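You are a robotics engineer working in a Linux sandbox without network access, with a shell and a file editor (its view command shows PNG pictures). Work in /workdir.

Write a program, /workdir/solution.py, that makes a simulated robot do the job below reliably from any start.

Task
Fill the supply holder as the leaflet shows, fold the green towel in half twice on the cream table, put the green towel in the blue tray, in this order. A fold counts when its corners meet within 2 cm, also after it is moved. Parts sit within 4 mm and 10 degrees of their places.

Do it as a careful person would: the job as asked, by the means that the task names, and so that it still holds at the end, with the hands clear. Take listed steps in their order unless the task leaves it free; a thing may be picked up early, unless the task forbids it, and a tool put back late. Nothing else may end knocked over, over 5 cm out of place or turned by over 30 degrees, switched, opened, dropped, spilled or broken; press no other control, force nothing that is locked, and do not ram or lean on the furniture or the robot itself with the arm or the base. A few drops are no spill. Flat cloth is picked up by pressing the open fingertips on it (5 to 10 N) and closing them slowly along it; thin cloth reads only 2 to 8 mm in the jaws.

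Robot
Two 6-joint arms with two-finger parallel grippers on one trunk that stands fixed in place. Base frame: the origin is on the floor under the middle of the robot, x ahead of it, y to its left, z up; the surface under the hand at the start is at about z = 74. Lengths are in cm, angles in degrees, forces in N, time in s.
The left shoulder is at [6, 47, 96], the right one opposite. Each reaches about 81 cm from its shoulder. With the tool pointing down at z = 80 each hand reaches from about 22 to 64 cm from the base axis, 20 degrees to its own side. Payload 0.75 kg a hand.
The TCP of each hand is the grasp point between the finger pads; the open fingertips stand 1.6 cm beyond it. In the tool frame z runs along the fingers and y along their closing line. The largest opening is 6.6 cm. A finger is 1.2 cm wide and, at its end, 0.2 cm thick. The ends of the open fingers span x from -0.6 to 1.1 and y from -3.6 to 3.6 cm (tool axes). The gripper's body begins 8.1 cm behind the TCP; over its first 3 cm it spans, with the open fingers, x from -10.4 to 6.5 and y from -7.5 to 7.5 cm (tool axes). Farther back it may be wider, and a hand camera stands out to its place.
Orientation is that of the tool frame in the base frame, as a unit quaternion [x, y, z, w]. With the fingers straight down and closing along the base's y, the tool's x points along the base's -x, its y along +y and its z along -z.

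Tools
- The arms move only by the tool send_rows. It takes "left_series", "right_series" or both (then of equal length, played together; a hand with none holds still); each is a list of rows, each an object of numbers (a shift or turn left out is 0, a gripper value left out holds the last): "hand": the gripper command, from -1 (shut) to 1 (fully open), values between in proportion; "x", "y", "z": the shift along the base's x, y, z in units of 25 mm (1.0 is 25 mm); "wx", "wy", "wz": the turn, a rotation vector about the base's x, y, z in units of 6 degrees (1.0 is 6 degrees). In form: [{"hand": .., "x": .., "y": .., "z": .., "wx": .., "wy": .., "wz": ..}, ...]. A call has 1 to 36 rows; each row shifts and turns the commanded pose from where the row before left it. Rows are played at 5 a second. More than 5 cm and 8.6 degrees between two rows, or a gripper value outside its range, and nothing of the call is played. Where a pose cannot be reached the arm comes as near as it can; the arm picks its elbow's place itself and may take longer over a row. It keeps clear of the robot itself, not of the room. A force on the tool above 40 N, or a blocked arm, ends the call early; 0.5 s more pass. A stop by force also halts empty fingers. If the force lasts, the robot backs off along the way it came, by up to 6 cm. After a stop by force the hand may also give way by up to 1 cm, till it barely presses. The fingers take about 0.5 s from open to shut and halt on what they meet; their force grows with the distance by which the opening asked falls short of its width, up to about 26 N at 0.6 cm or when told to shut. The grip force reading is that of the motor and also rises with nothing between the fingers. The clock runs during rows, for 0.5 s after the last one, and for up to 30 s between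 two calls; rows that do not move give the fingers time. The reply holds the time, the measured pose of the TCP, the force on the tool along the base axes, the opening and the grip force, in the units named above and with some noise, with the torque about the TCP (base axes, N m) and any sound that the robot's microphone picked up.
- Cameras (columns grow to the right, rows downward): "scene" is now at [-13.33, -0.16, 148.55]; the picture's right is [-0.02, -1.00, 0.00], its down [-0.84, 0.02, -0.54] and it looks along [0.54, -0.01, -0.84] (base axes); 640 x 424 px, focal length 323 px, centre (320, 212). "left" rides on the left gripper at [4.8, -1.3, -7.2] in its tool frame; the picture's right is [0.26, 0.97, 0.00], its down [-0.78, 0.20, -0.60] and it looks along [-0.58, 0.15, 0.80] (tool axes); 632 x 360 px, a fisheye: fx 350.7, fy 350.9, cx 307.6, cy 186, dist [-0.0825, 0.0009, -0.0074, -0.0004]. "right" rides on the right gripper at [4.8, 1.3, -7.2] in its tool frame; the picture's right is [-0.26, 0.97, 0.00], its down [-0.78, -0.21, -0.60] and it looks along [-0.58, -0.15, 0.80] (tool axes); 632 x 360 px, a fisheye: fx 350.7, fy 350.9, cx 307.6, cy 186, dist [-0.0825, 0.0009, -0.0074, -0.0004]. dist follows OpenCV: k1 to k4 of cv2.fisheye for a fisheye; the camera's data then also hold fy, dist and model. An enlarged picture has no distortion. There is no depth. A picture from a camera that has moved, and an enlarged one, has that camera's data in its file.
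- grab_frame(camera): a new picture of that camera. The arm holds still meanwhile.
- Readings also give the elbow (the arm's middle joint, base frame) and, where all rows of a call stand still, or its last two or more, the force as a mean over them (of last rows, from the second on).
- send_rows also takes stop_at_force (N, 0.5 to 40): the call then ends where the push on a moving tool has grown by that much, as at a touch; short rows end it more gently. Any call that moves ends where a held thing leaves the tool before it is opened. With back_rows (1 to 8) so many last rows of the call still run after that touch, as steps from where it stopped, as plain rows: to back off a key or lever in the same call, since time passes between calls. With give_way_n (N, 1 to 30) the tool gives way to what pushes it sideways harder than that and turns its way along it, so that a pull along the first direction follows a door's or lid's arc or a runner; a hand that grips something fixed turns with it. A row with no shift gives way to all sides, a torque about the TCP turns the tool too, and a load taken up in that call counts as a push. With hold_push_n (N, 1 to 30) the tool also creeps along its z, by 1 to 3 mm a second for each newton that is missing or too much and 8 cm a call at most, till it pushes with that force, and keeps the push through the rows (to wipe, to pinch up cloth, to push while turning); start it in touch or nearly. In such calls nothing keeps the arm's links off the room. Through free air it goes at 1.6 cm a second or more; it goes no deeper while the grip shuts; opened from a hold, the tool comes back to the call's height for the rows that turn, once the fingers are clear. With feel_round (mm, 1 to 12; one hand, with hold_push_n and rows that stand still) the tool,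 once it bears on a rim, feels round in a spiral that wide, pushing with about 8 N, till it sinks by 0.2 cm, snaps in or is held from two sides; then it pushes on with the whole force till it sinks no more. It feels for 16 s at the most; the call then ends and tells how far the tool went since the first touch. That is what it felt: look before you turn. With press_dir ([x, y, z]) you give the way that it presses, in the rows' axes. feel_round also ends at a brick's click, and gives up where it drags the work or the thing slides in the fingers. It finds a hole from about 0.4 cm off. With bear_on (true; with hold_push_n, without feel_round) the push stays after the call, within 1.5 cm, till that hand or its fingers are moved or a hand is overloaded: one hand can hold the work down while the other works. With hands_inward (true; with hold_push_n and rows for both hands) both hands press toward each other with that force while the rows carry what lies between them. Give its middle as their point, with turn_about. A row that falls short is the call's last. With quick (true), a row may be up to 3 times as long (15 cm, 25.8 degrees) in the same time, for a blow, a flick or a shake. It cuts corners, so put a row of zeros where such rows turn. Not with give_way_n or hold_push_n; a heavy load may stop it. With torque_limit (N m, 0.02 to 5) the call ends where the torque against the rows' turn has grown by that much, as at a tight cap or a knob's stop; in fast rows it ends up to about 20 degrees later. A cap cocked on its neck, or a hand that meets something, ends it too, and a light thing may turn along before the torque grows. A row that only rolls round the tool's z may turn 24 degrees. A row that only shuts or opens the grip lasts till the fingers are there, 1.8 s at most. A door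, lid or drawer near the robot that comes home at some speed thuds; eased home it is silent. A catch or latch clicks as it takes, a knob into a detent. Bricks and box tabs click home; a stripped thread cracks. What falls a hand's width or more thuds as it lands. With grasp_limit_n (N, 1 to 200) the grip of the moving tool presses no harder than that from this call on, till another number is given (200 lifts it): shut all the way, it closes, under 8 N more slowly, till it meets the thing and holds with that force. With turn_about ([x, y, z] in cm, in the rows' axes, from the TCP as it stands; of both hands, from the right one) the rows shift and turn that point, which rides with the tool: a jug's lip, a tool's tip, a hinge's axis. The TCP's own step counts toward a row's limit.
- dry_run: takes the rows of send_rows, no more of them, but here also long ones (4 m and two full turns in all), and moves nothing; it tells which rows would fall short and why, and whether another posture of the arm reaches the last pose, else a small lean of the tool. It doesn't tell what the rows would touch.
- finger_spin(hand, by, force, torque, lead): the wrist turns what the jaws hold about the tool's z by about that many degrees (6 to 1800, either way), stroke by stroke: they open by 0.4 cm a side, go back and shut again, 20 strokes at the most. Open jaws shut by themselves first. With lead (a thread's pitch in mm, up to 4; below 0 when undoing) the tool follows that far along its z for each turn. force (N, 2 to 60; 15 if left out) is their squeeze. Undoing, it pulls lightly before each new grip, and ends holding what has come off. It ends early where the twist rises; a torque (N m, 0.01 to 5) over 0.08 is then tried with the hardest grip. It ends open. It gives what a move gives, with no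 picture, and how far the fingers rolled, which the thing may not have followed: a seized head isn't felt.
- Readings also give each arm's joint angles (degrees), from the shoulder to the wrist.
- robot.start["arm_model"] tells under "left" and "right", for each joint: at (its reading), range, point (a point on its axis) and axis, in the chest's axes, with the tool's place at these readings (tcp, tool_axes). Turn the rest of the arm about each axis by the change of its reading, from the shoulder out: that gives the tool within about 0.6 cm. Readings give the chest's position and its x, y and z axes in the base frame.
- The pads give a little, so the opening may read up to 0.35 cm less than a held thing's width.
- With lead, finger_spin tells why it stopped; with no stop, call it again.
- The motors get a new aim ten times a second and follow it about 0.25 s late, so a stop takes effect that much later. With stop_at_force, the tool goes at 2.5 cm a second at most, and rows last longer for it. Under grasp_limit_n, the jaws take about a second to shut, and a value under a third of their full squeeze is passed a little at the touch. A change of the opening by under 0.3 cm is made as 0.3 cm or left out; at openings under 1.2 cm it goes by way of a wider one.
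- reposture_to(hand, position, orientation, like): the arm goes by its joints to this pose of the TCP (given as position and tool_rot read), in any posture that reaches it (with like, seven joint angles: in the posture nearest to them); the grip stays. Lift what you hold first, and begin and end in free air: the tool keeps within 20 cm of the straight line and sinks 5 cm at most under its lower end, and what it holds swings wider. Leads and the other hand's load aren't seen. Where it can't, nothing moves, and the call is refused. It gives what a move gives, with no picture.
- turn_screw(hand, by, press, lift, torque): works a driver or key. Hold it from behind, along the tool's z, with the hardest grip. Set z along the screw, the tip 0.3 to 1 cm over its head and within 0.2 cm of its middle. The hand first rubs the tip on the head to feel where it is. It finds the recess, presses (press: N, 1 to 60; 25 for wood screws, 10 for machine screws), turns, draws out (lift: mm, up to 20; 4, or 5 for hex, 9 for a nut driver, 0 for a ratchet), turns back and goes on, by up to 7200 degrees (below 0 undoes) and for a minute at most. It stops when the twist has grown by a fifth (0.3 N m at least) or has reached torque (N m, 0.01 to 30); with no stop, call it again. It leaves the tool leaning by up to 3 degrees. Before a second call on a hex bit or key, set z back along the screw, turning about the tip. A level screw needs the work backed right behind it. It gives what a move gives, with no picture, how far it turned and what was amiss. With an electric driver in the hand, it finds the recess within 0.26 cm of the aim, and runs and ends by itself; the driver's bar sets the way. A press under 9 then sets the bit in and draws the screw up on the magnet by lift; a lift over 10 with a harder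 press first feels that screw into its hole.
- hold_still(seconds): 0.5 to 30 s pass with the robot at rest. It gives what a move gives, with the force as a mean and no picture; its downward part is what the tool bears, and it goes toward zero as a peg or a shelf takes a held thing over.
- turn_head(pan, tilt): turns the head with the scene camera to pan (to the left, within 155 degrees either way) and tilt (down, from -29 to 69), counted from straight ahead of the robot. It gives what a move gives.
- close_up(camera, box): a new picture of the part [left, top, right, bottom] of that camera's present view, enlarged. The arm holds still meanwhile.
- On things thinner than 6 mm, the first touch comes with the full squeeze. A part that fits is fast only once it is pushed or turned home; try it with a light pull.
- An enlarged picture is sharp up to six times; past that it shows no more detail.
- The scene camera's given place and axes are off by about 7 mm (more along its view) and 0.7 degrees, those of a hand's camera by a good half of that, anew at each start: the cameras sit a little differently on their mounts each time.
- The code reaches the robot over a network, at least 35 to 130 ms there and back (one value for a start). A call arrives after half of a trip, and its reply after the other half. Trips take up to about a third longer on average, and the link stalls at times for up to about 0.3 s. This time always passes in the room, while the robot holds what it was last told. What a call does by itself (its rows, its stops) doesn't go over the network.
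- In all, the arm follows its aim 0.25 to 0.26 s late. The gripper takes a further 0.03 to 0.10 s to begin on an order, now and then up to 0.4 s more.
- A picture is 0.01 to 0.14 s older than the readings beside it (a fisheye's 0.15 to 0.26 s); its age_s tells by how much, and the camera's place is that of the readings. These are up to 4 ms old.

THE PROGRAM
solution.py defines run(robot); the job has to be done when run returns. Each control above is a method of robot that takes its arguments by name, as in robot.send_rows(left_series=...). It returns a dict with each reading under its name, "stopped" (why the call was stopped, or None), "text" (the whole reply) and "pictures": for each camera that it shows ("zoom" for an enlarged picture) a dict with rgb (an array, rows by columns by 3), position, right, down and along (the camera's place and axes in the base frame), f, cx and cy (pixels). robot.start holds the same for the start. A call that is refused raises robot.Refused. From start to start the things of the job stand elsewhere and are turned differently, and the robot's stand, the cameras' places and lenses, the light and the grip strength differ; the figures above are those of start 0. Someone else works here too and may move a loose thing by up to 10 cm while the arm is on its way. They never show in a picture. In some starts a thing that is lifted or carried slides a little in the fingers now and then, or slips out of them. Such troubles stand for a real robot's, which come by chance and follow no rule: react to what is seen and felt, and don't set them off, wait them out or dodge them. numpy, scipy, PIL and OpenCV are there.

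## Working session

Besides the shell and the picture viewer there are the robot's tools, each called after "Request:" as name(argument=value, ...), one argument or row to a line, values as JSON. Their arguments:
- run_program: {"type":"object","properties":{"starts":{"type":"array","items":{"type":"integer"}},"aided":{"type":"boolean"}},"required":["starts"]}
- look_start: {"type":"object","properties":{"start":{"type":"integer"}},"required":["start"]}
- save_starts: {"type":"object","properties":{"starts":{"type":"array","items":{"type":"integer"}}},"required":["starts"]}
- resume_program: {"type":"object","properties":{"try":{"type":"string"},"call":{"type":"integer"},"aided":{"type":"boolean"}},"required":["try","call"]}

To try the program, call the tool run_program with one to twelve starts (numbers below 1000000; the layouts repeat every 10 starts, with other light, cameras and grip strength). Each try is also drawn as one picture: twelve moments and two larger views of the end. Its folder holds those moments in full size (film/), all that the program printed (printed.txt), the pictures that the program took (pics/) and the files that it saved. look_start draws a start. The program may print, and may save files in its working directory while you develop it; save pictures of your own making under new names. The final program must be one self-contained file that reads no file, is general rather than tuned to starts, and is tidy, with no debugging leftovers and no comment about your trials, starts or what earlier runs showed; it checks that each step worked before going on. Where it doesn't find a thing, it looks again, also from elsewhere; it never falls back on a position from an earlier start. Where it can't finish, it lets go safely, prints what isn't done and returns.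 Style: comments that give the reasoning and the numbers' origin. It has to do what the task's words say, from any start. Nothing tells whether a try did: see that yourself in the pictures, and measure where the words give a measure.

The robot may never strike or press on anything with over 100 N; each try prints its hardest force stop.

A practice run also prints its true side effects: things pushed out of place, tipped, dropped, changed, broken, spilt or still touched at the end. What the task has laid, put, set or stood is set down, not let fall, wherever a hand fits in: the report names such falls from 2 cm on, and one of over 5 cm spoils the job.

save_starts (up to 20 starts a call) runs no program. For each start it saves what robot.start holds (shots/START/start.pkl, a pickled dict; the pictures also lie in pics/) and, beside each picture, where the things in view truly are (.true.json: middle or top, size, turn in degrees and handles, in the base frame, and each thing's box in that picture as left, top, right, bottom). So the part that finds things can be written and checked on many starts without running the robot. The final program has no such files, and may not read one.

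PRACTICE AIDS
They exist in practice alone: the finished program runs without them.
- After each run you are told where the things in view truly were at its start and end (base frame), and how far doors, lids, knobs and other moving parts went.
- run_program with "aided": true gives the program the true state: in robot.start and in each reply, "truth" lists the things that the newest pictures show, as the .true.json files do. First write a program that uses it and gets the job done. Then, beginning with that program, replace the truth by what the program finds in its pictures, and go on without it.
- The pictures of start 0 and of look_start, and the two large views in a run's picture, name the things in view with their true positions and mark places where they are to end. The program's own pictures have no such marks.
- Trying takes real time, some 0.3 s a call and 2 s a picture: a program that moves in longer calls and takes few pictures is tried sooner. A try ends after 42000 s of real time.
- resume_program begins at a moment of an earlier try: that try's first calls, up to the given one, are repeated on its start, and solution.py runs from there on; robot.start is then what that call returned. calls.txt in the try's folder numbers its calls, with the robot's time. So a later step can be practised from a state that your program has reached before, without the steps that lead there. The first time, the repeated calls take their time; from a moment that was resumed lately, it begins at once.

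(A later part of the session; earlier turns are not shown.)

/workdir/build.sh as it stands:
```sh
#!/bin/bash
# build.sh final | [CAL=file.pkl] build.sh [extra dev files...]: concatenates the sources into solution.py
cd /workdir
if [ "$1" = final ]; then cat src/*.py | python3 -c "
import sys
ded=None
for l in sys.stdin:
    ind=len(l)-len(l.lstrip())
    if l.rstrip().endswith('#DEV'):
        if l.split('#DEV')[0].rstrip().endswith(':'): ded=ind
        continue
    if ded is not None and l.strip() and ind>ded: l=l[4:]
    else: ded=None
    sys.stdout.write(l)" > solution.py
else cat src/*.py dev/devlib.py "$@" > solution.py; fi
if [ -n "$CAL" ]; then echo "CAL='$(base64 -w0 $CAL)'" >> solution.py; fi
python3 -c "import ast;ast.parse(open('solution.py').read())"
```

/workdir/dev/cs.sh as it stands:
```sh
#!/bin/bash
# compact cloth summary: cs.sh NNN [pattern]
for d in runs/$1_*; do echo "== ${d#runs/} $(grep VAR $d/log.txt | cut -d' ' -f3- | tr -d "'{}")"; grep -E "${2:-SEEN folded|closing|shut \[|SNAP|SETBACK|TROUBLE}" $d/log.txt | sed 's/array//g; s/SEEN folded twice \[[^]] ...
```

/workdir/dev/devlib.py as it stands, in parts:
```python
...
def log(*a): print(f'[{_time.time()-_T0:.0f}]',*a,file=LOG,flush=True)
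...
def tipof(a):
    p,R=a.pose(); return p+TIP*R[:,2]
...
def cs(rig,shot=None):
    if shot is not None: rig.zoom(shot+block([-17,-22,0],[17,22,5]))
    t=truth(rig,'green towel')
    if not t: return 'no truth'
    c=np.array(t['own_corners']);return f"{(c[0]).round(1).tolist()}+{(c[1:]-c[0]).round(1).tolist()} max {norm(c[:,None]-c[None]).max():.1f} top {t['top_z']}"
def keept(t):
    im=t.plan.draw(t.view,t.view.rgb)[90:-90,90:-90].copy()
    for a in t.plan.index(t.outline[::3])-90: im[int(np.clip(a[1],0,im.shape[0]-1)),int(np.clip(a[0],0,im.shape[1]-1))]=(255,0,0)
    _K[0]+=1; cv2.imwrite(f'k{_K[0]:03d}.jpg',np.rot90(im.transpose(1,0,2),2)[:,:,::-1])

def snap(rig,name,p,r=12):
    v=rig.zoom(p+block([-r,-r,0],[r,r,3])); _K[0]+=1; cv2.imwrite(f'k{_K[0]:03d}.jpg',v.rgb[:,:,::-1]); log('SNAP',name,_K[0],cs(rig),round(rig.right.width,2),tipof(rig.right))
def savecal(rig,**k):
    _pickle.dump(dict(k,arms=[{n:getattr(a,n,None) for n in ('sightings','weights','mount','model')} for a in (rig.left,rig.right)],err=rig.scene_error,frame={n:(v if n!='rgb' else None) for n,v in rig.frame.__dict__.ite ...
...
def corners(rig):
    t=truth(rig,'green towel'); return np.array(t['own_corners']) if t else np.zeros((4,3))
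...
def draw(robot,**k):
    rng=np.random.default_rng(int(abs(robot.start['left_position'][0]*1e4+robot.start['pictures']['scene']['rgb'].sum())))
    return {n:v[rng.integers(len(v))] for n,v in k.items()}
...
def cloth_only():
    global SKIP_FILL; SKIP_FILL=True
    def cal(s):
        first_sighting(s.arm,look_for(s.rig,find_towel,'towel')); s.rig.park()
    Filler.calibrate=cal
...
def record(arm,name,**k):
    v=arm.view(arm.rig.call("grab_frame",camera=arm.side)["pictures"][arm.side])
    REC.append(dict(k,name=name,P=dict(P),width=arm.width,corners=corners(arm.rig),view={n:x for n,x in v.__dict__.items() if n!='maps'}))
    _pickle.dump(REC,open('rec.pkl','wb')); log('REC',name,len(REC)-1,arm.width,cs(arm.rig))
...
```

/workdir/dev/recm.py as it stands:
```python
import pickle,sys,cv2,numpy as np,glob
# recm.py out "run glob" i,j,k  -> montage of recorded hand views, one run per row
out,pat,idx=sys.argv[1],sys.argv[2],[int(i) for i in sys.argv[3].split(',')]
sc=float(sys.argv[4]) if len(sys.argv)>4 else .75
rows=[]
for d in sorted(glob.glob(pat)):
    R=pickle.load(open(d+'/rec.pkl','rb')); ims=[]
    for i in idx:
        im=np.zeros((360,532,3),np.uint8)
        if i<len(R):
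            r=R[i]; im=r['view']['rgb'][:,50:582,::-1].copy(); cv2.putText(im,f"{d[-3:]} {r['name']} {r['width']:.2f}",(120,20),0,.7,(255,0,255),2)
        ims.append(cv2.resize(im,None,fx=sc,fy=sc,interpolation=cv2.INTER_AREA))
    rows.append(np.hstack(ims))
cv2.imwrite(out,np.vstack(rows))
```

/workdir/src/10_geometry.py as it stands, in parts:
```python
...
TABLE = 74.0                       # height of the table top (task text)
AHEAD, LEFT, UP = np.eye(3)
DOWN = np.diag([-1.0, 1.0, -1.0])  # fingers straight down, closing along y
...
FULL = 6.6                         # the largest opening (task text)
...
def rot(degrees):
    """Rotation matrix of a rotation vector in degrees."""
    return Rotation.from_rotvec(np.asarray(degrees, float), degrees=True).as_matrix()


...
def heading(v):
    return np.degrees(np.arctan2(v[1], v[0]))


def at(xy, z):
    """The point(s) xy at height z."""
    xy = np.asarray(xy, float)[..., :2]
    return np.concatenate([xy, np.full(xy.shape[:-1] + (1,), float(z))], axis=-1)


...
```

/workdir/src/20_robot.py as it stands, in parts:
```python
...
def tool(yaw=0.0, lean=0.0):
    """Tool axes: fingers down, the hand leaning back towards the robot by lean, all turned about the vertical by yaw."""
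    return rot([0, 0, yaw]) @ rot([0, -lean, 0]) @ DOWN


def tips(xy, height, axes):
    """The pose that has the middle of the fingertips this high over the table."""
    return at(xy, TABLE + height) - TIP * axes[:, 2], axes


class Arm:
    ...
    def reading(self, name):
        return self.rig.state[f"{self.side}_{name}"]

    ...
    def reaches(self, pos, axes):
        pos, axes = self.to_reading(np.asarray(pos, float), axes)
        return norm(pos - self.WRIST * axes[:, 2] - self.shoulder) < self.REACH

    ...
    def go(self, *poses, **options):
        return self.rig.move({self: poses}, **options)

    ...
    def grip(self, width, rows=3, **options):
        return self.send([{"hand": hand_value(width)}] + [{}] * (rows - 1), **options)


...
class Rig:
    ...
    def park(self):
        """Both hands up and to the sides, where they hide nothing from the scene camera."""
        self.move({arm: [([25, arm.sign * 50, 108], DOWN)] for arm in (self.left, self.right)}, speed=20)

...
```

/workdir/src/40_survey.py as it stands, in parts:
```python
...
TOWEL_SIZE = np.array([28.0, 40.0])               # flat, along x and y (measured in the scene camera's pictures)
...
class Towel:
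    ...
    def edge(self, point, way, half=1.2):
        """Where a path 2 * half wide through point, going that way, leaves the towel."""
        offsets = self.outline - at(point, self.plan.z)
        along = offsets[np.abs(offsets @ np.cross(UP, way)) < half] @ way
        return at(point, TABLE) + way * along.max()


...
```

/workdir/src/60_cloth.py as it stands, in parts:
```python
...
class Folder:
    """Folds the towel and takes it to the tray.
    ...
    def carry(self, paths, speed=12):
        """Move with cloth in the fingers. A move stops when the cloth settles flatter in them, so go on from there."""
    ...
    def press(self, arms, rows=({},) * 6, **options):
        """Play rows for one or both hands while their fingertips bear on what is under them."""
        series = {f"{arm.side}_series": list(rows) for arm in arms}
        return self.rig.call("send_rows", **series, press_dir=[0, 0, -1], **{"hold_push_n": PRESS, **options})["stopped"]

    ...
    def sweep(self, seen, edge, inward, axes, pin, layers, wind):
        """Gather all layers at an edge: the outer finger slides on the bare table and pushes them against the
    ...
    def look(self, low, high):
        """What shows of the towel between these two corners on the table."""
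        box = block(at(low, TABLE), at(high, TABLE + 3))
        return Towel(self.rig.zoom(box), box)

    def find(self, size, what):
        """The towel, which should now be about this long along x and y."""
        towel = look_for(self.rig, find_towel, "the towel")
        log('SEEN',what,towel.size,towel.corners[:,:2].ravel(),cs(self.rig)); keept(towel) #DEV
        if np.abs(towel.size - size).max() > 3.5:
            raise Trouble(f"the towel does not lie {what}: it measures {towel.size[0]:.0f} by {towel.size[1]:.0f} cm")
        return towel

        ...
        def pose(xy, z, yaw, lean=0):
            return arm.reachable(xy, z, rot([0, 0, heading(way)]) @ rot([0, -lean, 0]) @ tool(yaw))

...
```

View /tmp/m3.png

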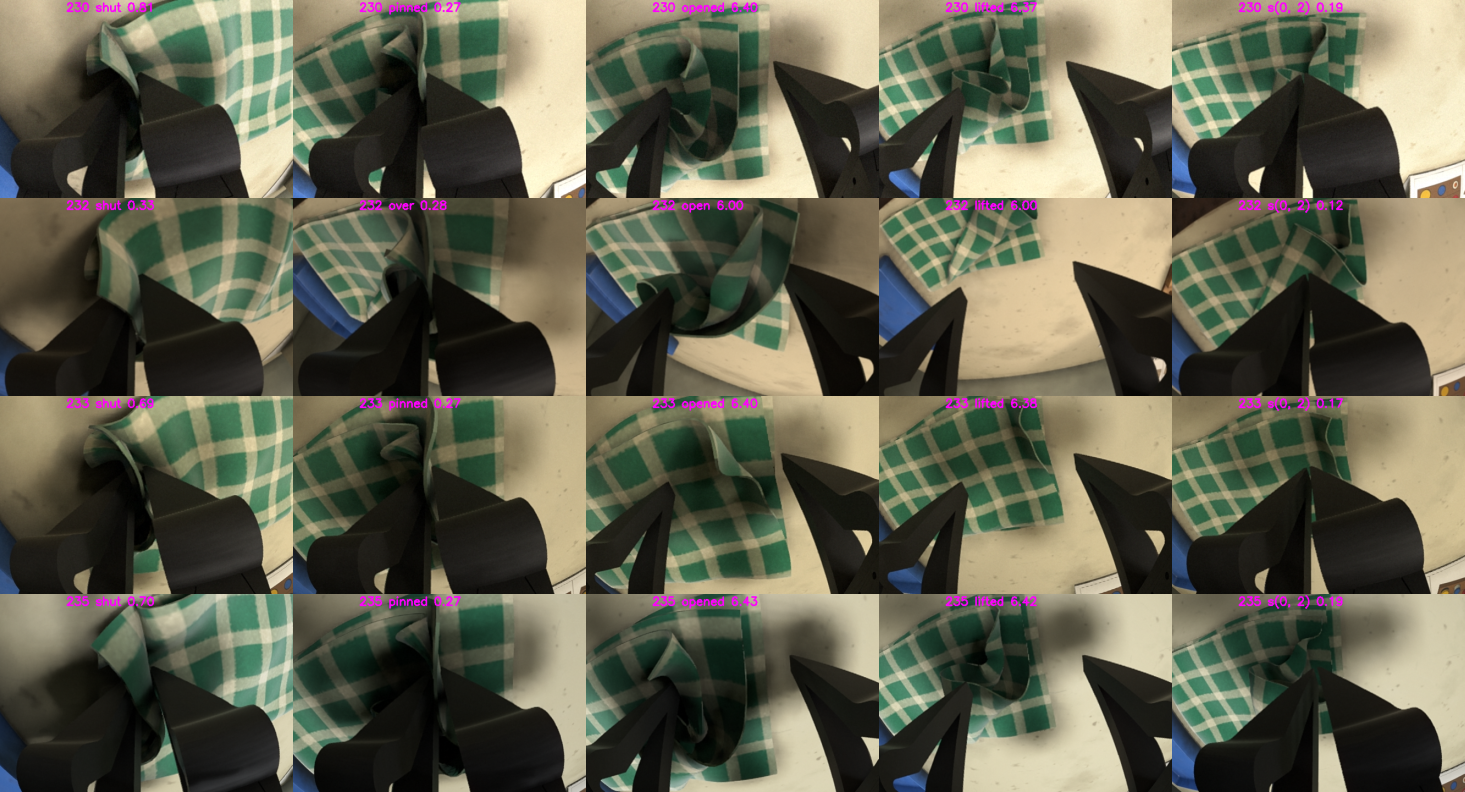

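```bash
cd /workdir
cat > dev/exp43.py <<'E'
def pat(self,p,name):
    arm=self.rig.right; R=tool(0)
    a=p-3.5*LEFT+0.5*AHEAD
    arm.go(tips(a,9,R),tips(a,3.5,R),speed=17,opening=0.2); arm.go(tips(a,1.4,R),tips(p,1.2,R),speed=5)
    self.press([arm],[{}]*6,hold_push_n=6,bear_on=True); log('   pat',tipof(arm)-p,arm.reading('force')); record(arm,name+'-down')
    arm.go((arm.pose()[0]+7*UP,R),speed=12); record(arm,name+'-up')
def second_fold(self):
    arm, strip = self.rig.right, self.find(TOWEL_SIZE / [2, 1], "folded once")
    ahead, left = strip.axes.T[:2]; d=P['d2']; lean=30
    near=strip.edge(strip.corners[1]+5*ahead+4*left,-ahead)
    end = strip.edge(near + d * ahead, -left)
    x = end[0]
    back = next((b for b in range(0, 30, 5) if arm.reaches(*tips((x-1, -3.5), 3, rot([-lean, 0, 0]) @ tool(0, b)))), 30)
    arm.go(([32, -38, 98], DOWN), speed=17)
    self.sweep(strip, end, left, tool(heading(ahead), back), P['pin2'], 2, P['wind2'])
    def over(xy, z, lean=0):
        poses = [tips(xy, z, rot([-less, 0, 0]) @ tool(0, back)) for less in range(lean, lean - 20, -2)]
        return next((pose for pose in poses if arm.reaches(*pose)), poses[-1])
    self.carry({arm: [over((x, -19), 7, -10), over((x, -25), 13, -20), over((x, -29), 17, -15)]})
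    tail = self.look((x - 13, -8), (x + 12, 8))
    log('dragged',back,cs(self.rig)); log('  seen',tail.corners[:,:2].ravel()); keept(tail); record(arm,'hung')
    c0=tail.corners[0]; n1,n2=[tail.edge(c0+5*AHEAD-k*LEFT,-AHEAD,0.5) for k in(1.5,7)]
    log('  tail turn',round(heading(n1-n2)-90,1))
    end = tail.edge(n1 + (d-0.2) * AHEAD, LEFT)
    self.carry({arm: [over(end - 19.3 * LEFT, 17), over(end - 12.3 * LEFT, 11, 10), over(end - 7 * LEFT, 5.5, 25)]})
    self.carry({arm: [over(end - 3.3 * LEFT, 2.8, 30)]})
    record(arm,'over'); log('   tip',tipof(arm)-end)
    arm.grip(6.0, rows=3)
    record(arm,'open')
    tcp, axes = arm.pose()
    arm.go((tcp - 2 * axes[:, 2] + 6 * UP, axes), (tcp + 12 * UP, tool(0, back)), speed=12)
    record(arm,'lifted')
    self.rig.park(); pack=self.find(TOWEL_SIZE/2,'folded twice'); snap(self.rig,'FOLD2',pack.corners[0]+[6,-6,0],9)
    c=corners(self.rig); p=at(c0+c[1]-c[0]+[1.0,-1.0,0],TABLE)
    arm.go(tips(p+[2,-2,0],12,tool(0)),tips(p+[2,-2,0],6,tool(0)),speed=17,opening=FULL); arm.look(); record(arm,'above',c0=c0)
    pat(self,p,'pat')
    self.rig.park(); snap(self.rig,'PATTED',pack.corners[0]+[6,-6,0],9)
Folder.second_fold=second_fold
Folder.transfer=Folder.check_stowed=lambda s: savecal(s.rig,edge=s.near-2)
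_run=run
def run(robot):
    global P; cloth_only()
    P=draw(robot,pin2=[5.5],wind2=[0.3],d2=[7.0,8.4,8.4])
    log('VAR',{k:P[k] for k in('d2',)})
    _run(robot)
E
./build.sh dev/exp43.py && python3 dev/mock.py | tail -3
```

```text
All done.
mock ok, calls 63
```

Request:
run_program(
  starts=[230,232,233,237,238,244,246,235],
  aided=true,
)

```text
start 230: the program ran to its end; ended at 128 s after 99 calls; force stops 0; side effects: none; picture: runs/072_start230/film.png
truly, at the start (base frame, cm): green wire spool middle [43.4, 43.2, 75.5], turned -92.0 degrees; red wire spool middle [40.3, 54.5, 75.5], turned -176.0 degrees; black wire spool middle [36.3, 27.5, 75.5], turned -26.0 degrees; glue bottle middle [49.8, 50.3, 77.9], turned -51.0 degrees; blue fuse jar middle [36.3, 34.7, 76.1], turned -118.0 degrees; yellow grease pot middle [34.6, 42.6, 75.6], turned 12.0 degrees; green towel middle [42.1, 2.2, 74.1], its own corners [[26.1, 21.8, 74.1], [29.5, -18.2, 74.1], [57.2, -16.9, 74.1], [53.8, 23.1, 74.1]], 100% lying open; cream table top [60.0, 1.5, 74.0], turned -90.0 degrees; towel tray top [45.0, -33.0, 74.4], turned -90.0 degrees; blue tray middle [45.0, -33.0, 75.7], turned -90.0 degrees; leaflet middle [75.4, 29.7, 87.3], turned -102.0 degrees
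truly, at the end (base frame, cm): green wire spool middle [43.4, 43.2, 75.5], turned -92.0 degrees; red wire spool middle [40.3, 54.5, 75.5], turned -176.0 degrees; black wire spool middle [36.3, 27.5, 75.5], turned -26.0 degrees; glue bottle middle [49.8, 50.3, 77.9], turned -51.0 degrees; blue fuse jar middle [36.3, 34.7, 76.1], turned -118.0 degrees; yellow grease pot middle [34.6, 42.6, 75.6], turned 12.0 degrees; green towel middle [37.1, -8.0, 75.0], its own corners [[29.9, 0.2, 74.3], [32.2, 3.2, 74.1], [33.2, 1.8, 74.8], [31.2, -0.3, 74.1]], 26% lying open; cream table top [60.0, 1.5, 74.0], turned -90.0 degrees; towel tray top [45.0, -33.0, 74.4], turned -90.0 degrees; blue tray middle [45.0, -33.0, 75.7], turned -90.0 degrees
All done.

start 232: the program ran to its end; ended at 137 s after 100 calls; force stops 0; side effects: none; picture: runs/072_start232/film.png
truly, at the start (base frame, cm): green wire spool middle [55.9, 51.4, 75.5], turned 69.0 degrees; red wire spool middle [49.5, 28.3, 75.5], turned -66.0 degrees; black wire spool middle [38.4, 42.5, 75.5], turned -151.0 degrees; glue bottle middle [38.4, 33.8, 77.9], turned 66.0 degrees; blue fuse jar middle [33.7, 53.8, 76.1], turned 80.0 degrees; yellow grease pot middle [43.2, 53.1, 75.6], turned -28.0 degrees; green towel middle [51.9, 0.5, 74.1], its own corners [[34.6, 18.9, 74.1], [40.8, -20.7, 74.1], [68.3, -17.5, 74.1], [62.1, 22.1, 74.1]], 100% lying open; cream table top [65.0, 1.5, 74.0], turned -90.0 degrees; towel tray top [50.0, -33.0, 74.4], turned -90.0 degrees; blue tray middle [50.0, -33.0, 75.7], turned -90.0 degrees
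truly, at the end (base frame, cm): green wire spool middle [55.9, 51.4, 75.5], turned 69.0 degrees; red wire spool middle [49.5, 28.3, 75.5], turned -66.0 degrees; black wire spool middle [38.4, 42.5, 75.5], turned -151.0 degrees; glue bottle middle [38.4, 33.8, 77.9], turned 66.0 degrees; blue fuse jar middle [33.7, 53.8, 76.1], turned 80.0 degrees; yellow grease pot middle [43.2, 53.1, 75.6], turned -28.0 degrees; green towel middle [38.1, -9.9, 74.5], its own corners [[31.5, 0.4, 74.2], [32.1, -0.2, 74.4], [32.4, -0.1, 75.2], [32.0, -0.9, 74.1]], 27% lying open; cream table top [65.0, 1.5, 74.0], turned -90.0 degrees; towel tray top [50.0, -33.0, 74.4], turned -90.0 degrees
All done.

start 233: the program ran to its end; ended at 125 s after 100 calls; force stops 0; side effects: none; picture: runs/072_start233/film.png
truly, at the start (base frame, cm): green wire spool middle [32.6, 54.3, 75.5], turned -175.0 degrees; red wire spool middle [37.7, 35.2, 75.5], turned -91.0 degrees; black wire spool middle [39.2, 27.9, 75.5], turned 89.0 degrees; glue bottle middle [47.2, 51.1, 77.9], turned -42.0 degrees; blue fuse jar middle [44.4, 42.1, 76.1], turned -132.0 degrees; yellow grease pot middle [30.3, 42.2, 75.6], turned -99.0 degrees; green towel middle [46.2, -1.3, 74.1], its own corners [[30.3, 18.4, 74.1], [33.5, -21.6, 74.1], [61.2, -20.5, 74.1], [58.0, 19.5, 74.1]], 100% lying open; cream table top [60.0, 1.5, 74.0], turned -90.0 degrees; towel tray top [45.0, -33.0, 74.4], turned -90.0 degrees; blue tray middle [45.0, -33.0, 75.7], turned -90.0 degrees
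truly, at the end (base frame, cm): green wire spool middle [32.6, 54.3, 75.5], turned -175.0 degrees; red wire spool middle [37.7, 35.2, 75.5], turned -91.0 degrees; black wire spool middle [39.2, 27.9, 75.5], turned 89.0 degrees; glue bottle middle [47.2, 51.1, 77.9], turned -42.0 degrees; blue fuse jar middle [44.4, 42.1, 76.1], turned -132.0 degrees; yellow grease pot middle [30.3, 42.2, 75.6], turned -99.0 degrees; green towel middle [38.8, -10.4, 74.6], its own corners [[32.1, -0.9, 74.2], [34.1, 1.0, 74.3], [33.9, -6.8, 76.5], [32.3, -2.2, 74.1]], 27% lying open; cream table top [60.0, 1.5, 74.0], turned -90.0 degrees; towel tray top [45.0, -33.0, 74.4], turned -90.0 degrees; blue tray middle [45.0, -33.0, 75.7], turned -90.0 degrees
All done.

start 237: the program ran to its end; ended at 135 s after 99 calls; force stops 0; side effects: none; picture: runs/072_start237/film.png
truly, at the start (base frame, cm): green wire spool middle [46.6, 47.5, 75.5], turned 171.0 degrees; red wire spool middle [42.5, 29.1, 75.5], turned -100.0 degrees; black wire spool middle [51.5, 30.7, 75.5], turned -166.0 degrees; glue bottle middle [49.1, 37.0, 77.9], turned -175.0 degrees; blue fuse jar middle [42.7, 37.4, 76.1], turned 32.0 degrees; yellow grease pot middle [62.8, 51.9, 75.6], turned 32.0 degrees; green towel middle [52.9, -1.1, 74.1], its own corners [[37.2, 18.7, 74.1], [40.0, -21.3, 74.1], [67.7, -20.4, 74.1], [64.9, 19.6, 74.1]], 100% lying open; cream table top [70.0, 1.5, 74.0], turned -90.0 degrees; towel tray top [55.0, -33.0, 74.4], turned -90.0 degrees; blue tray middle [55.0, -33.0, 75.7], turned -90.0 degrees
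truly, at the end (base frame, cm): green wire spool middle [46.6, 47.5, 75.5], turned 171.0 degrees; red wire spool middle [42.5, 29.1, 75.5], turned -100.0 degrees; black wire spool middle [51.5, 30.7, 75.5], turned -166.0 degrees; glue bottle middle [49.1, 37.0, 77.9], turned -175.0 degrees; blue fuse jar middle [42.7, 37.4, 76.1], turned 32.0 degrees; yellow grease pot middle [62.8, 51.9, 75.6], turned 32.0 degrees; green towel middle [44.1, -9.3, 74.5], its own corners [[36.9, 0.4, 74.2], [38.2, 0.7, 74.4], [37.7, -0.3, 74.6], [37.3, -0.8, 74.1]], 29% lying open; cream table top [70.0, 1.5, 74.0], turned -90.0 degrees; towel tray top [55.0, -33.0, 74.4], turned -90.0 degrees
All done.

start 238: the program ran to its end; ended at 130 s after 99 calls; force stops 0; side effects: none; picture: runs/072_start238/film.png
truly, at the start (base frame, cm): green wire spool middle [39.7, 51.2, 75.5], turned 84.0 degrees; red wire spool middle [38.2, 42.1, 75.5], turned 133.0 degrees; black wire spool middle [41.4, 32.9, 75.5], turned 86.0 degrees; glue bottle middle [31.3, 30.3, 77.9], turned 83.0 degrees; blue fuse jar middle [29.2, 47.0, 76.1], turned -40.0 degrees; yellow grease pot middle [50.6, 53.5, 75.6], turned 106.0 degrees; green towel middle [48.8, 1.0, 74.1], its own corners [[30.9, 18.8, 74.1], [38.3, -20.6, 74.1], [65.7, -16.5, 74.1], [58.3, 22.9, 74.1]], 100% lying open; cream table top [60.0, 1.5, 74.0], turned -90.0 degrees; towel tray top [45.0, -33.0, 74.4], turned -90.0 degrees; blue tray middle [45.0, -33.0, 75.7], turned -90.0 degrees
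truly, at the end (base frame, cm): green wire spool middle [39.7, 51.2, 75.5], turned 84.0 degrees; red wire spool middle [38.2, 42.1, 75.5], turned 133.0 degrees; black wire spool middle [41.4, 32.9, 75.5], turned 86.0 degrees; glue bottle middle [31.3, 30.3, 77.9], turned 83.0 degrees; blue fuse jar middle [29.2, 47.0, 76.1], turned -40.0 degrees; yellow grease pot middle [50.6, 53.5, 75.6], turned 106.0 degrees; green towel middle [38.9, -8.4, 74.5], its own corners [[32.2, 1.9, 74.3], [33.4, 1.4, 74.4], [33.4, 1.2, 75.2], [32.8, 0.7, 74.1]], 27% lying open; cream table top [60.0, 1.5, 74.0], turned -90.0 degrees; towel tray top [45.0, -33.0, 74.4], turned -90.0 degrees; blue tray middle [45.0, -33.0, 75.7], turned -90.0 degrees
All done.

start 244: the program ran to its end; ended at 132 s after 99 calls; force stops 0; side effects: none; picture: runs/072_start244/film.png
truly, at the start (base frame, cm): green wire spool middle [44.1, 29.9, 75.5], turned 84.0 degrees; red wire spool middle [34.8, 27.6, 75.5], turned 148.0 degrees; black wire spool middle [34.0, 43.8, 75.5], turned 72.0 degrees; glue bottle middle [42.9, 53.7, 77.9], turned -149.0 degrees; blue fuse jar middle [55.1, 51.4, 76.1], turned 86.0 degrees; yellow grease pot middle [30.4, 36.1, 75.6], turned 148.0 degrees; green towel middle [47.6, -1.1, 74.1], its own corners [[31.8, 18.6, 74.1], [34.8, -21.4, 74.1], [62.5, -20.4, 74.1], [59.5, 19.6, 74.1]], 100% lying open; cream table top [60.0, 1.5, 74.0], turned -90.0 degrees; towel tray top [45.0, -33.0, 74.4], turned -90.0 degrees; blue tray middle [45.0, -33.0, 75.7], turned -90.0 degrees
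truly, at the end (base frame, cm): green wire spool middle [44.1, 29.9, 75.5], turned 84.0 degrees; red wire spool middle [34.8, 27.6, 75.5], turned 148.0 degrees; black wire spool middle [34.0, 43.8, 75.5], turned 72.0 degrees; glue bottle middle [42.9, 53.7, 77.9], turned -149.0 degrees; blue fuse jar middle [55.1, 51.4, 76.1], turned 86.0 degrees; yellow grease pot middle [30.4, 36.1, 75.6], turned 148.0 degrees; green towel middle [36.0, -8.7, 75.0], its own corners [[29.1, -0.8, 74.2], [31.1, 2.4, 74.1], [30.7, 0.8, 75.4], [30.8, -0.4, 74.1]], 26% lying open; cream table top [60.0, 1.5, 74.0], turned -90.0 degrees; towel tray top [45.0, -33.0, 74.4], turned -90.0 degrees; blue tray middle [45.0, -33.0, 75.7], turned -90.0 degrees
All done.

start 246: the program ran to its end; ended at 128 s after 99 calls; force stops 0; side effects: none; picture: runs/072_start246/film.png
truly, at the start (base frame, cm): green wire spool middle [37.6, 50.0, 75.5], turned 9.0 degrees; red wire spool middle [33.7, 41.1, 75.5], turned 110.0 degrees; black wire spool middle [39.0, 30.3, 75.5], turned -22.0 degrees; glue bottle middle [30.3, 33.9, 77.9], turned 122.0 degrees; blue fuse jar middle [26.6, 51.7, 76.1], turned -160.0 degrees; yellow grease pot middle [26.2, 41.6, 75.6], turned 119.0 degrees; green towel middle [43.9, 1.6, 74.1], its own corners [[30.1, 22.7, 74.1], [29.3, -17.4, 74.1], [57.0, -19.0, 74.1], [57.8, 21.1, 74.1]], 100% lying open; cream table top [55.0, 1.5, 74.0], turned -90.0 degrees; towel tray top [40.0, -33.0, 74.4], turned -90.0 degrees; blue tray middle [40.0, -33.0, 75.7], turned -90.0 degrees
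truly, at the end (base frame, cm): green wire spool middle [37.6, 50.0, 75.5], turned 9.0 degrees; red wire spool middle [33.7, 41.1, 75.5], turned 110.0 degrees; black wire spool middle [39.0, 30.3, 75.5], turned -22.0 degrees; glue bottle middle [30.3, 33.9, 77.9], turned 122.0 degrees; blue fuse jar middle [26.6, 51.7, 76.1], turned -160.0 degrees; yellow grease pot middle [26.2, 41.6, 75.6], turned 119.0 degrees; green towel middle [39.2, -8.8, 74.5], its own corners [[32.0, 1.4, 74.2], [33.2, 0.7, 74.4], [34.2, 1.1, 75.2], [32.8, 0.0, 74.1]], 27% lying open; cream table top [55.0, 1.5, 74.0], turned -90.0 degrees; towel tray top [40.0, -33.0, 74.4], turned -90.0 degrees; blue tray middle [40.0, -33.0, 75.7], turned -90.0 degrees
All done.

start 235: the program ran to its end; ended at 133 s after 101 calls; force stops 0; side effects: none; picture: runs/072_start235/film.png
truly, at the start (base frame, cm): green wire spool middle [48.8, 53.8, 75.5], turned -96.0 degrees; red wire spool middle [43.6, 30.4, 75.5], turned 112.0 degrees; black wire spool middle [36.6, 29.2, 75.5], turned -179.0 degrees; glue bottle middle [39.0, 47.2, 77.9], turned -130.0 degrees; blue fuse jar middle [27.7, 30.0, 76.1], turned -71.0 degrees; yellow grease pot middle [38.2, 39.0, 75.6], turned 31.0 degrees; green towel middle [50.7, 0.0, 74.1], its own corners [[35.8, 20.4, 74.1], [37.0, -19.7, 74.1], [64.7, -19.9, 74.1], [63.5, 20.2, 74.1]], 100% lying open; cream table top [60.0, 1.5, 74.0], turned -90.0 degrees; towel tray top [45.0, -33.0, 74.4], turned -90.0 degrees; blue tray middle [45.0, -33.0, 75.7], turned -90.0 degrees; leaflet middle [80.8, 35.4, 87.3], turned -95.0 degrees
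truly, at the end (base frame, cm): green wire spool middle [48.8, 53.8, 75.5], turned -96.0 degrees; red wire spool middle [43.6, 30.4, 75.5], turned 112.0 degrees; black wire spool middle [36.6, 29.2, 75.5], turned -179.0 degrees; glue bottle middle [39.0, 47.2, 77.9], turned -130.0 degrees; blue fuse jar middle [27.7, 30.0, 76.1], turned -71.0 degrees; yellow grease pot middle [38.2, 39.0, 75.6], turned 31.0 degrees; green towel middle [39.8, -9.5, 74.6], its own corners [[32.8, 0.8, 74.2], [34.0, 0.2, 74.4], [35.1, 0.3, 75.2], [33.5, -0.7, 74.1]], 27% lying open; cream table top [60.0, 1.5, 74.0], turned -90.0 degrees; towel tray top [45.0, -33.0, 74.4], turned -90.0 degrees; blue tray middle [45.0, -33.0, 75.7], turned -90.0 degrees
All done.
```

```bash
cd /workdir && dev/cs.sh 072 "SEEN folded once|REC [^lh]|REC lif|dragged|tail turn|  tip|  pat|SETBACK|TROUBLE" 150 | sed 's/ top .*//; s/^REC //' | grep -v "^above"; python3 dev/recm.py /tmp/m3.png "runs/072_*" 1,2,3,6,8 0.45
```

```text
== 072_start230 d2: 8.4
S1 [32.8,22.2,74.1]+[[-0.1,-40.1,0.0],[1.5,-41.6,0.1],[0.3,-1.6,0.0]] max 41.6
shut 1 0.41 [32.4,21.4,74.1]+[[4.1,-38.0,1.8],[6.0,-38.3,0.4],[0.4,-1.6,0.0]] max 38.8
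dragged 30 [29.8,0.0,74.3]+[[5.0,-31.7,16.7],[7.4,-31.2,14.4],[1.3,-0.5,-0.2]] max 36.2
tail turn 7.3
over 3 0.35 [29.8,-0.3,74.3]+[[1.8,-3.3,4.6],[5.0,-6.2,3.3],[1.3,-0.5,-0.2]] max 8.6
tip [ 0.19 -3.38 2.81]
open 4 5.94 [29.8,-0.3,74.3]+[[1.8,-0.1,1.8],[3.2,-1.8,3.8],[1.3,-0.5,-0.2]] max 5.3
lifted 5 5.94 [29.8,-0.3,74.3]+[[2.2,1.0,0.5],[3.1,-1.9,3.6],[1.3,-0.5,-0.2]] max 5.1
pat [0.2 0.13 0.66] [-3.8,-5.9,7.7]
pat-down 7 0.16 [30.1,0.5,74.2]+[[2.3,3.0,-0.1],[3.3,1.5,0.1],[1.3,-0.6,-0.2]] max 3.8
pat-up 8 0.14 [29.9,0.2,74.3]+[[2.3,3.0,-0.2],[3.3,1.6,0.5],[1.3,-0.5,-0.2]] max 3.8
== 072_start232 d2: 7.0
S1 [33.6,22.7,74.1]+[[-0.9,-40.1,0.1],[-0.4,-41.6,0.0],[0.3,-1.6,0.0]] max 41.6
shut 1 0.42 [33.1,21.9,74.2]+[[1.8,-37.2,3.0],[4.3,-38.3,-0.1],[0.5,-1.4,-0.1]] max 38.5
dragged 20 [31.4,0.2,74.2]+[[1.3,-31.7,17.8],[4.0,-32.8,14.9],[0.5,-1.3,-0.1]] max 36.4
tail turn 1.0
over 3 0.3 [31.4,0.2,74.2]+[[0.7,-1.8,3.8],[2.4,-6.8,3.1],[0.5,-1.3,-0.1]] max 7.8
tip [-0.17 -3.16 2.74]
open 4 6.0 [31.4,0.2,74.2]+[[0.7,-0.6,0.7],[1.1,-1.1,2.1],[0.5,-1.3,-0.1]] max 2.6
lifted 5 6.0 [31.4,0.2,74.2]+[[0.6,-0.5,0.2],[1.0,-1.0,1.8],[0.5,-1.3,-0.1]] max 2.3
pat [0.37 0.16 0.74] [-4.1,-8.1,8.9]
pat-down 7 0.2 [31.6,0.4,74.1]+[[0.6,-0.5,0.1],[0.9,-0.3,0.2],[0.4,-1.2,-0.1]] max 1.3
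pat-up 8 0.2 [31.5,0.4,74.2]+[[0.6,-0.6,0.2],[0.9,-0.5,1.0],[0.5,-1.3,-0.1]] max 1.4
== 072_start233 d2: 8.4
S1 [34.1,22.4,74.1]+[[-0.3,-40.0,0.1],[0.2,-41.5,0.0],[0.1,-1.5,0.0]] max 41.5
shut 1 0.32 [33.7,22.0,74.1]+[[3.2,-37.6,2.3],[4.5,-37.9,0.5],[0.1,-1.5,0.0]] max 38.2
dragged 25 [32.2,-0.7,74.1]+[[2.8,-32.0,16.7],[4.4,-31.6,15.0],[0.2,-1.3,0.0]] max 36.2
tail turn -2.1
over 3 0.29 [32.1,-0.8,74.1]+[[2.0,-5.6,4.6],[4.5,-7.0,4.5],[0.2,-1.4,0.0]] max 9.5
tip [ 0.43 -3.46 2.83]
open 4 6.02 [32.1,-0.8,74.2]+[[1.8,-0.8,3.5],[2.2,-6.4,3.2],[0.2,-1.4,-0.1]] max 7.5
lifted 5 6.02 [32.1,-0.8,74.2]+[[1.9,1.5,0.4],[2.2,-5.4,3.8],[0.2,-1.4,-0.1]] max 7.7
pat [0.69 0.08 0.43] [-3.8,-6.1,8.8]
pat-down 7 0.18 [32.1,-0.8,74.1]+[[2.0,1.8,0.0],[1.9,-5.9,2.5],[0.2,-1.4,0.0]] max 8.1
pat-up 8 0.18 [32.1,-0.9,74.2]+[[2.0,1.9,0.1],[1.8,-5.9,2.3],[0.2,-1.3,-0.1]] max 8.1
== 072_start235 d2: 8.4
S1 [33.3,22.4,74.1]+[[-0.1,-40.1,0.1],[1.1,-41.6,0.0],[0.5,-1.7,0.0]] max 41.6
shut 1 0.42 [32.8,21.9,74.1]+[[2.9,-37.9,1.7],[5.9,-38.2,2.1],[0.6,-1.6,0.0]] max 38.7
dragged 25 [32.7,0.7,74.2]+[[2.0,-32.8,16.0],[4.2,-33.0,15.5],[0.7,-1.5,-0.1]] max 36.7
tail turn 3.1
over 3 0.3 [32.7,0.7,74.1]+[[0.9,-1.4,2.9],[3.2,-6.5,3.2],[0.7,-1.5,0.0]] max 7.9
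tip [ 0.01 -3.28 2.66]
open 4 6.05 [32.7,0.7,74.2]+[[1.3,-0.5,0.3],[2.5,-0.7,1.6],[0.7,-1.5,-0.1]] max 3.0
lifted 5 6.05 [32.7,0.7,74.2]+[[1.2,-0.6,0.2],[2.5,-0.7,1.5],[0.7,-1.5,-0.1]] max 3.0
pat [0.3 0.27 0.64] [-2.8,-4.8,8.2]
pat-down 7 0.19 [32.9,0.9,74.1]+[[1.2,-0.5,0.1],[2.4,-0.3,0.1],[0.7,-1.4,-0.1]] max 2.4
pat-up 8 0.16 [32.8,0.8,74.2]+[[1.2,-0.6,0.2],[2.3,-0.5,1.0],[0.7,-1.5,-0.1]] max 2.6
== 072_start237 d2: 8.4
S1 [38.2,22.3,74.1]+[[0.3,-40.1,0.1],[0.6,-41.3,0.1],[0.2,-1.4,0.0]] max 41.3
shut 1 0.82 [38.0,21.6,74.2]+[[3.8,-38.0,2.2],[4.3,-39.8,1.0],[0.2,-1.3,-0.1]] max 40.0
dragged 30 [36.8,0.4,74.2]+[[4.8,-34.0,14.6],[5.0,-34.4,13.4],[0.4,-1.2,-0.1]] max 37.3
tail turn 1.0
over 3 0.78 [36.8,0.3,74.2]+[[2.0,-6.3,2.2],[2.4,-7.7,1.7],[0.4,-1.2,-0.1]] max 8.2
tip [-0.12 -3.26 2.64]
open 4 6.02 [36.8,0.3,74.2]+[[1.4,0.3,0.5],[0.8,-0.8,0.8],[0.4,-1.2,-0.1]] max 1.9
lifted 5 6.02 [36.8,0.3,74.2]+[[1.4,0.3,0.3],[0.8,-0.8,0.7],[0.4,-1.2,-0.1]] max 1.8
pat [0.25 0.36 0.54] [-0.8,-3.7,7.3]
pat-down 7 0.14 [37.0,0.6,74.1]+[[1.4,0.3,0.0],[0.8,-0.8,0.2],[0.4,-1.2,0.0]] max 1.8
pat-up 8 0.14 [36.9,0.4,74.2]+[[1.3,0.3,0.2],[0.8,-0.7,0.4],[0.4,-1.2,-0.1]] max 1.8
== 072_start238 d2: 7.0
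S1 [33.5,22.6,74.2]+[[-0.8,-40.1,0.0],[-0.3,-41.4,-0.1],[0.5,-1.4,-0.1]] max 41.4
shut 1 0.32 [33.3,22.1,74.2]+[[1.9,-37.5,2.8],[3.8,-38.8,0.0],[0.6,-1.3,-0.1]] max 39.0
dragged 25 [32.1,1.7,74.2]+[[1.0,-31.2,17.5],[3.6,-32.5,14.6],[0.6,-1.2,-0.1]] max 35.8
tail turn 1.0
over 3 0.26 [32.1,1.7,74.2]+[[1.4,-1.1,2.4],[2.7,-6.9,2.8],[0.6,-1.2,-0.1]] max 7.9
tip [ 0.24 -3.24 2.59]
open 4 5.99 [32.1,1.7,74.3]+[[1.3,-0.4,0.2],[1.3,-1.0,1.6],[0.6,-1.2,-0.2]] max 2.3
lifted 5 5.99 [32.1,1.7,74.3]+[[1.2,-0.4,0.1],[1.3,-1.0,1.6],[0.6,-1.2,-0.2]] max 2.3
pat [0.21 0.24 0.72] [-4.8,-7.1,8.3]
pat-down 7 0.16 [32.2,2.0,74.1]+[[1.2,-0.5,0.1],[1.3,-0.6,0.2],[0.6,-1.3,-0.1]] max 1.4
pat-up 8 0.15 [32.2,1.9,74.3]+[[1.2,-0.5,0.1],[1.2,-0.7,0.9],[0.6,-1.2,-0.2]] max 1.7
== 072_start244 d2: 8.4
S1 [32.4,22.3,74.1]+[[0.1,-40.1,0.1],[0.8,-41.4,0.0],[0.3,-1.4,0.0]] max 41.4
shut 1 0.78 [31.9,21.8,74.2]+[[4.1,-38.3,2.2],[5.9,-39.4,-0.1],[0.4,-1.4,-0.1]] max 39.8
dragged 20 [28.6,-2.2,74.2]+[[6.3,-31.0,16.0],[9.2,-31.8,13.1],[1.7,0.6,-0.1]] max 35.8
tail turn 13.3
over 3 0.45 [28.6,-2.2,74.2]+[[3.5,-3.9,5.7],[4.2,-7.0,2.8],[1.7,0.6,-0.1]] max 8.6
tip [ 0.09 -3.35 2.58]
open 4 6.01 [28.6,-2.2,74.3]+[[1.4,0.6,0.5],[1.7,0.0,2.5],[1.7,0.6,-0.2]] max 3.0
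lifted 5 6.01 [28.6,-2.2,74.2]+[[1.6,0.8,0.2],[1.7,0.0,2.7],[1.7,0.6,-0.1]] max 3.2
pat [0.36 0.36 0.66] [-2.2,-5.6,9.0]
pat-down 7 0.21 [29.2,-0.6,74.2]+[[2.0,3.1,0.7],[1.9,1.8,0.8],[1.8,0.4,-0.1]] max 3.8
pat-up 8 0.2 [29.1,-0.8,74.2]+[[2.0,3.2,-0.1],[1.6,1.6,1.1],[1.7,0.4,-0.1]] max 3.8
== 072_start246 d2: 8.4
S1 [31.3,22.7,74.2]+[[-0.4,-40.2,-0.1],[0.9,-41.5,-0.1],[0.7,-1.5,-0.1]] max 41.5
shut 1 0.29 [31.0,21.9,74.2]+[[2.6,-38.6,2.2],[5.1,-39.5,-0.1],[0.7,-1.4,-0.1]] max 39.8
dragged 25 [32.0,1.3,74.2]+[[0.6,-33.7,14.2],[2.9,-33.9,13.6],[0.8,-1.4,-0.1]] max 36.6
tail turn 3.1
over 3 0.26 [31.9,1.3,74.2]+[[1.6,-1.0,1.1],[5.1,-8.9,2.0],[0.8,-1.4,-0.1]] max 10.5
tip [ 0.06 -3.33 2.64]
open 4 5.95 [32.0,1.3,74.2]+[[1.3,-0.7,0.3],[2.3,-0.6,1.4],[0.7,-1.4,-0.1]] max 2.8
lifted 5 5.95 [32.0,1.3,74.2]+[[1.2,-0.7,0.2],[2.2,-0.5,1.2],[0.7,-1.4,-0.1]] max 2.6
pat [0.19 0.19 0.72] [-2.6,-6.9,8.6]
pat-down 7 0.11 [32.2,1.6,74.3]+[[1.1,-0.7,0.0],[2.1,-0.2,0.1],[0.7,-1.4,-0.3]] max 2.1
pat-up 8 0.1 [32.0,1.4,74.2]+[[1.2,-0.7,0.2],[2.2,-0.3,1.0],[0.8,-1.4,-0.1]] max 2.4
```

View /tmp/m3.png

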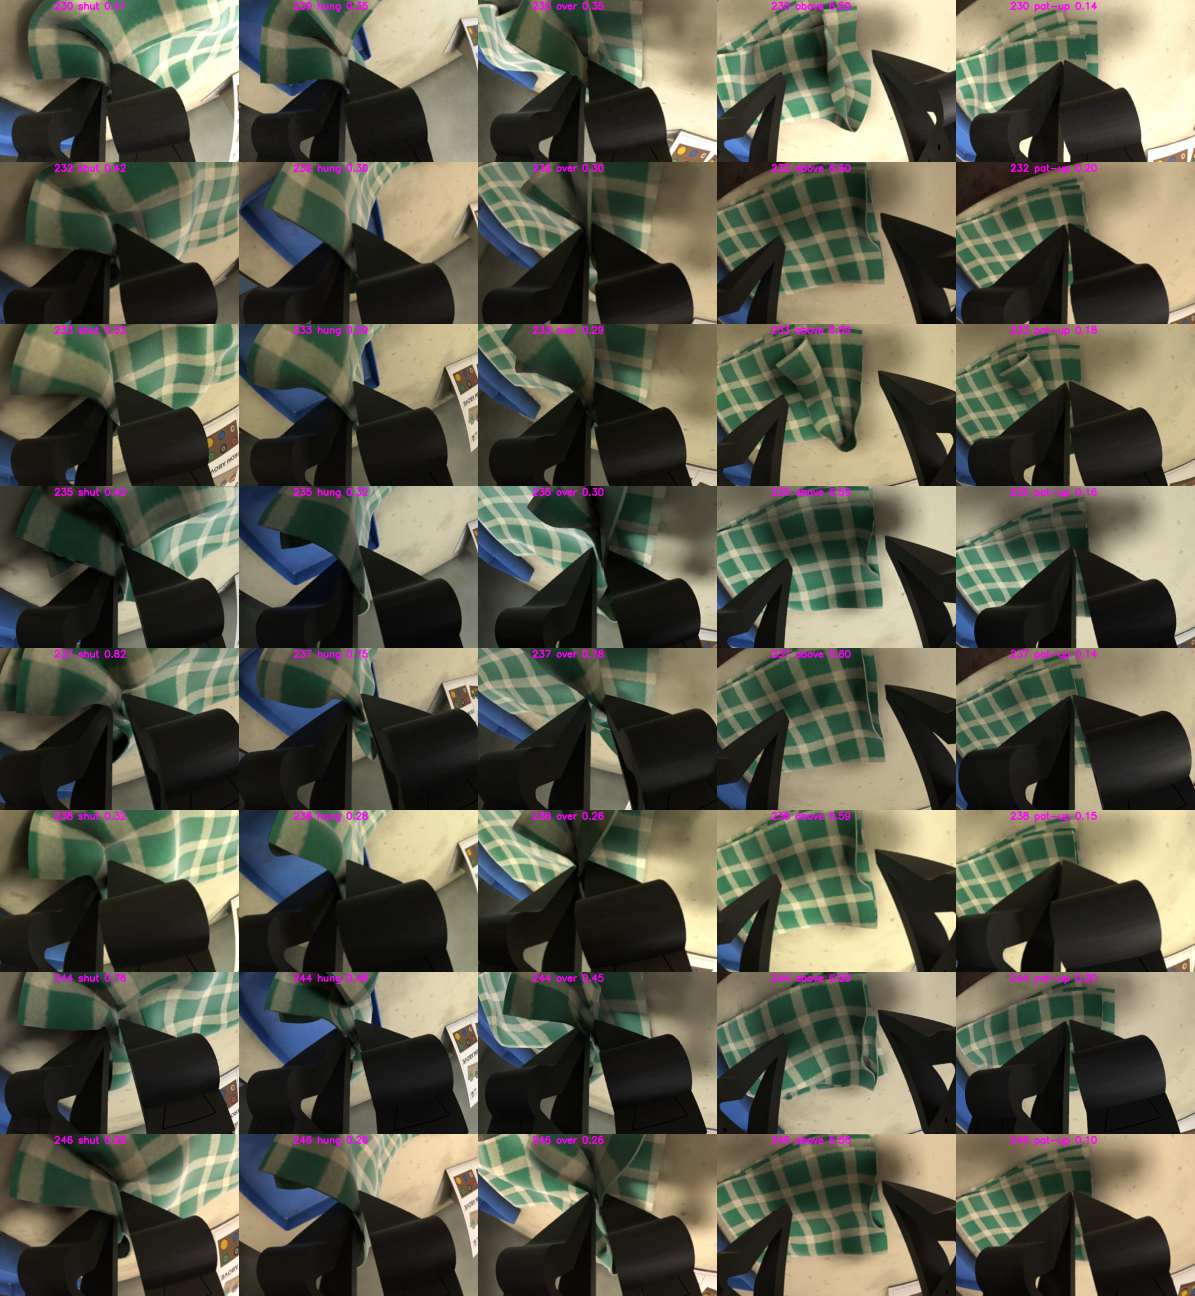

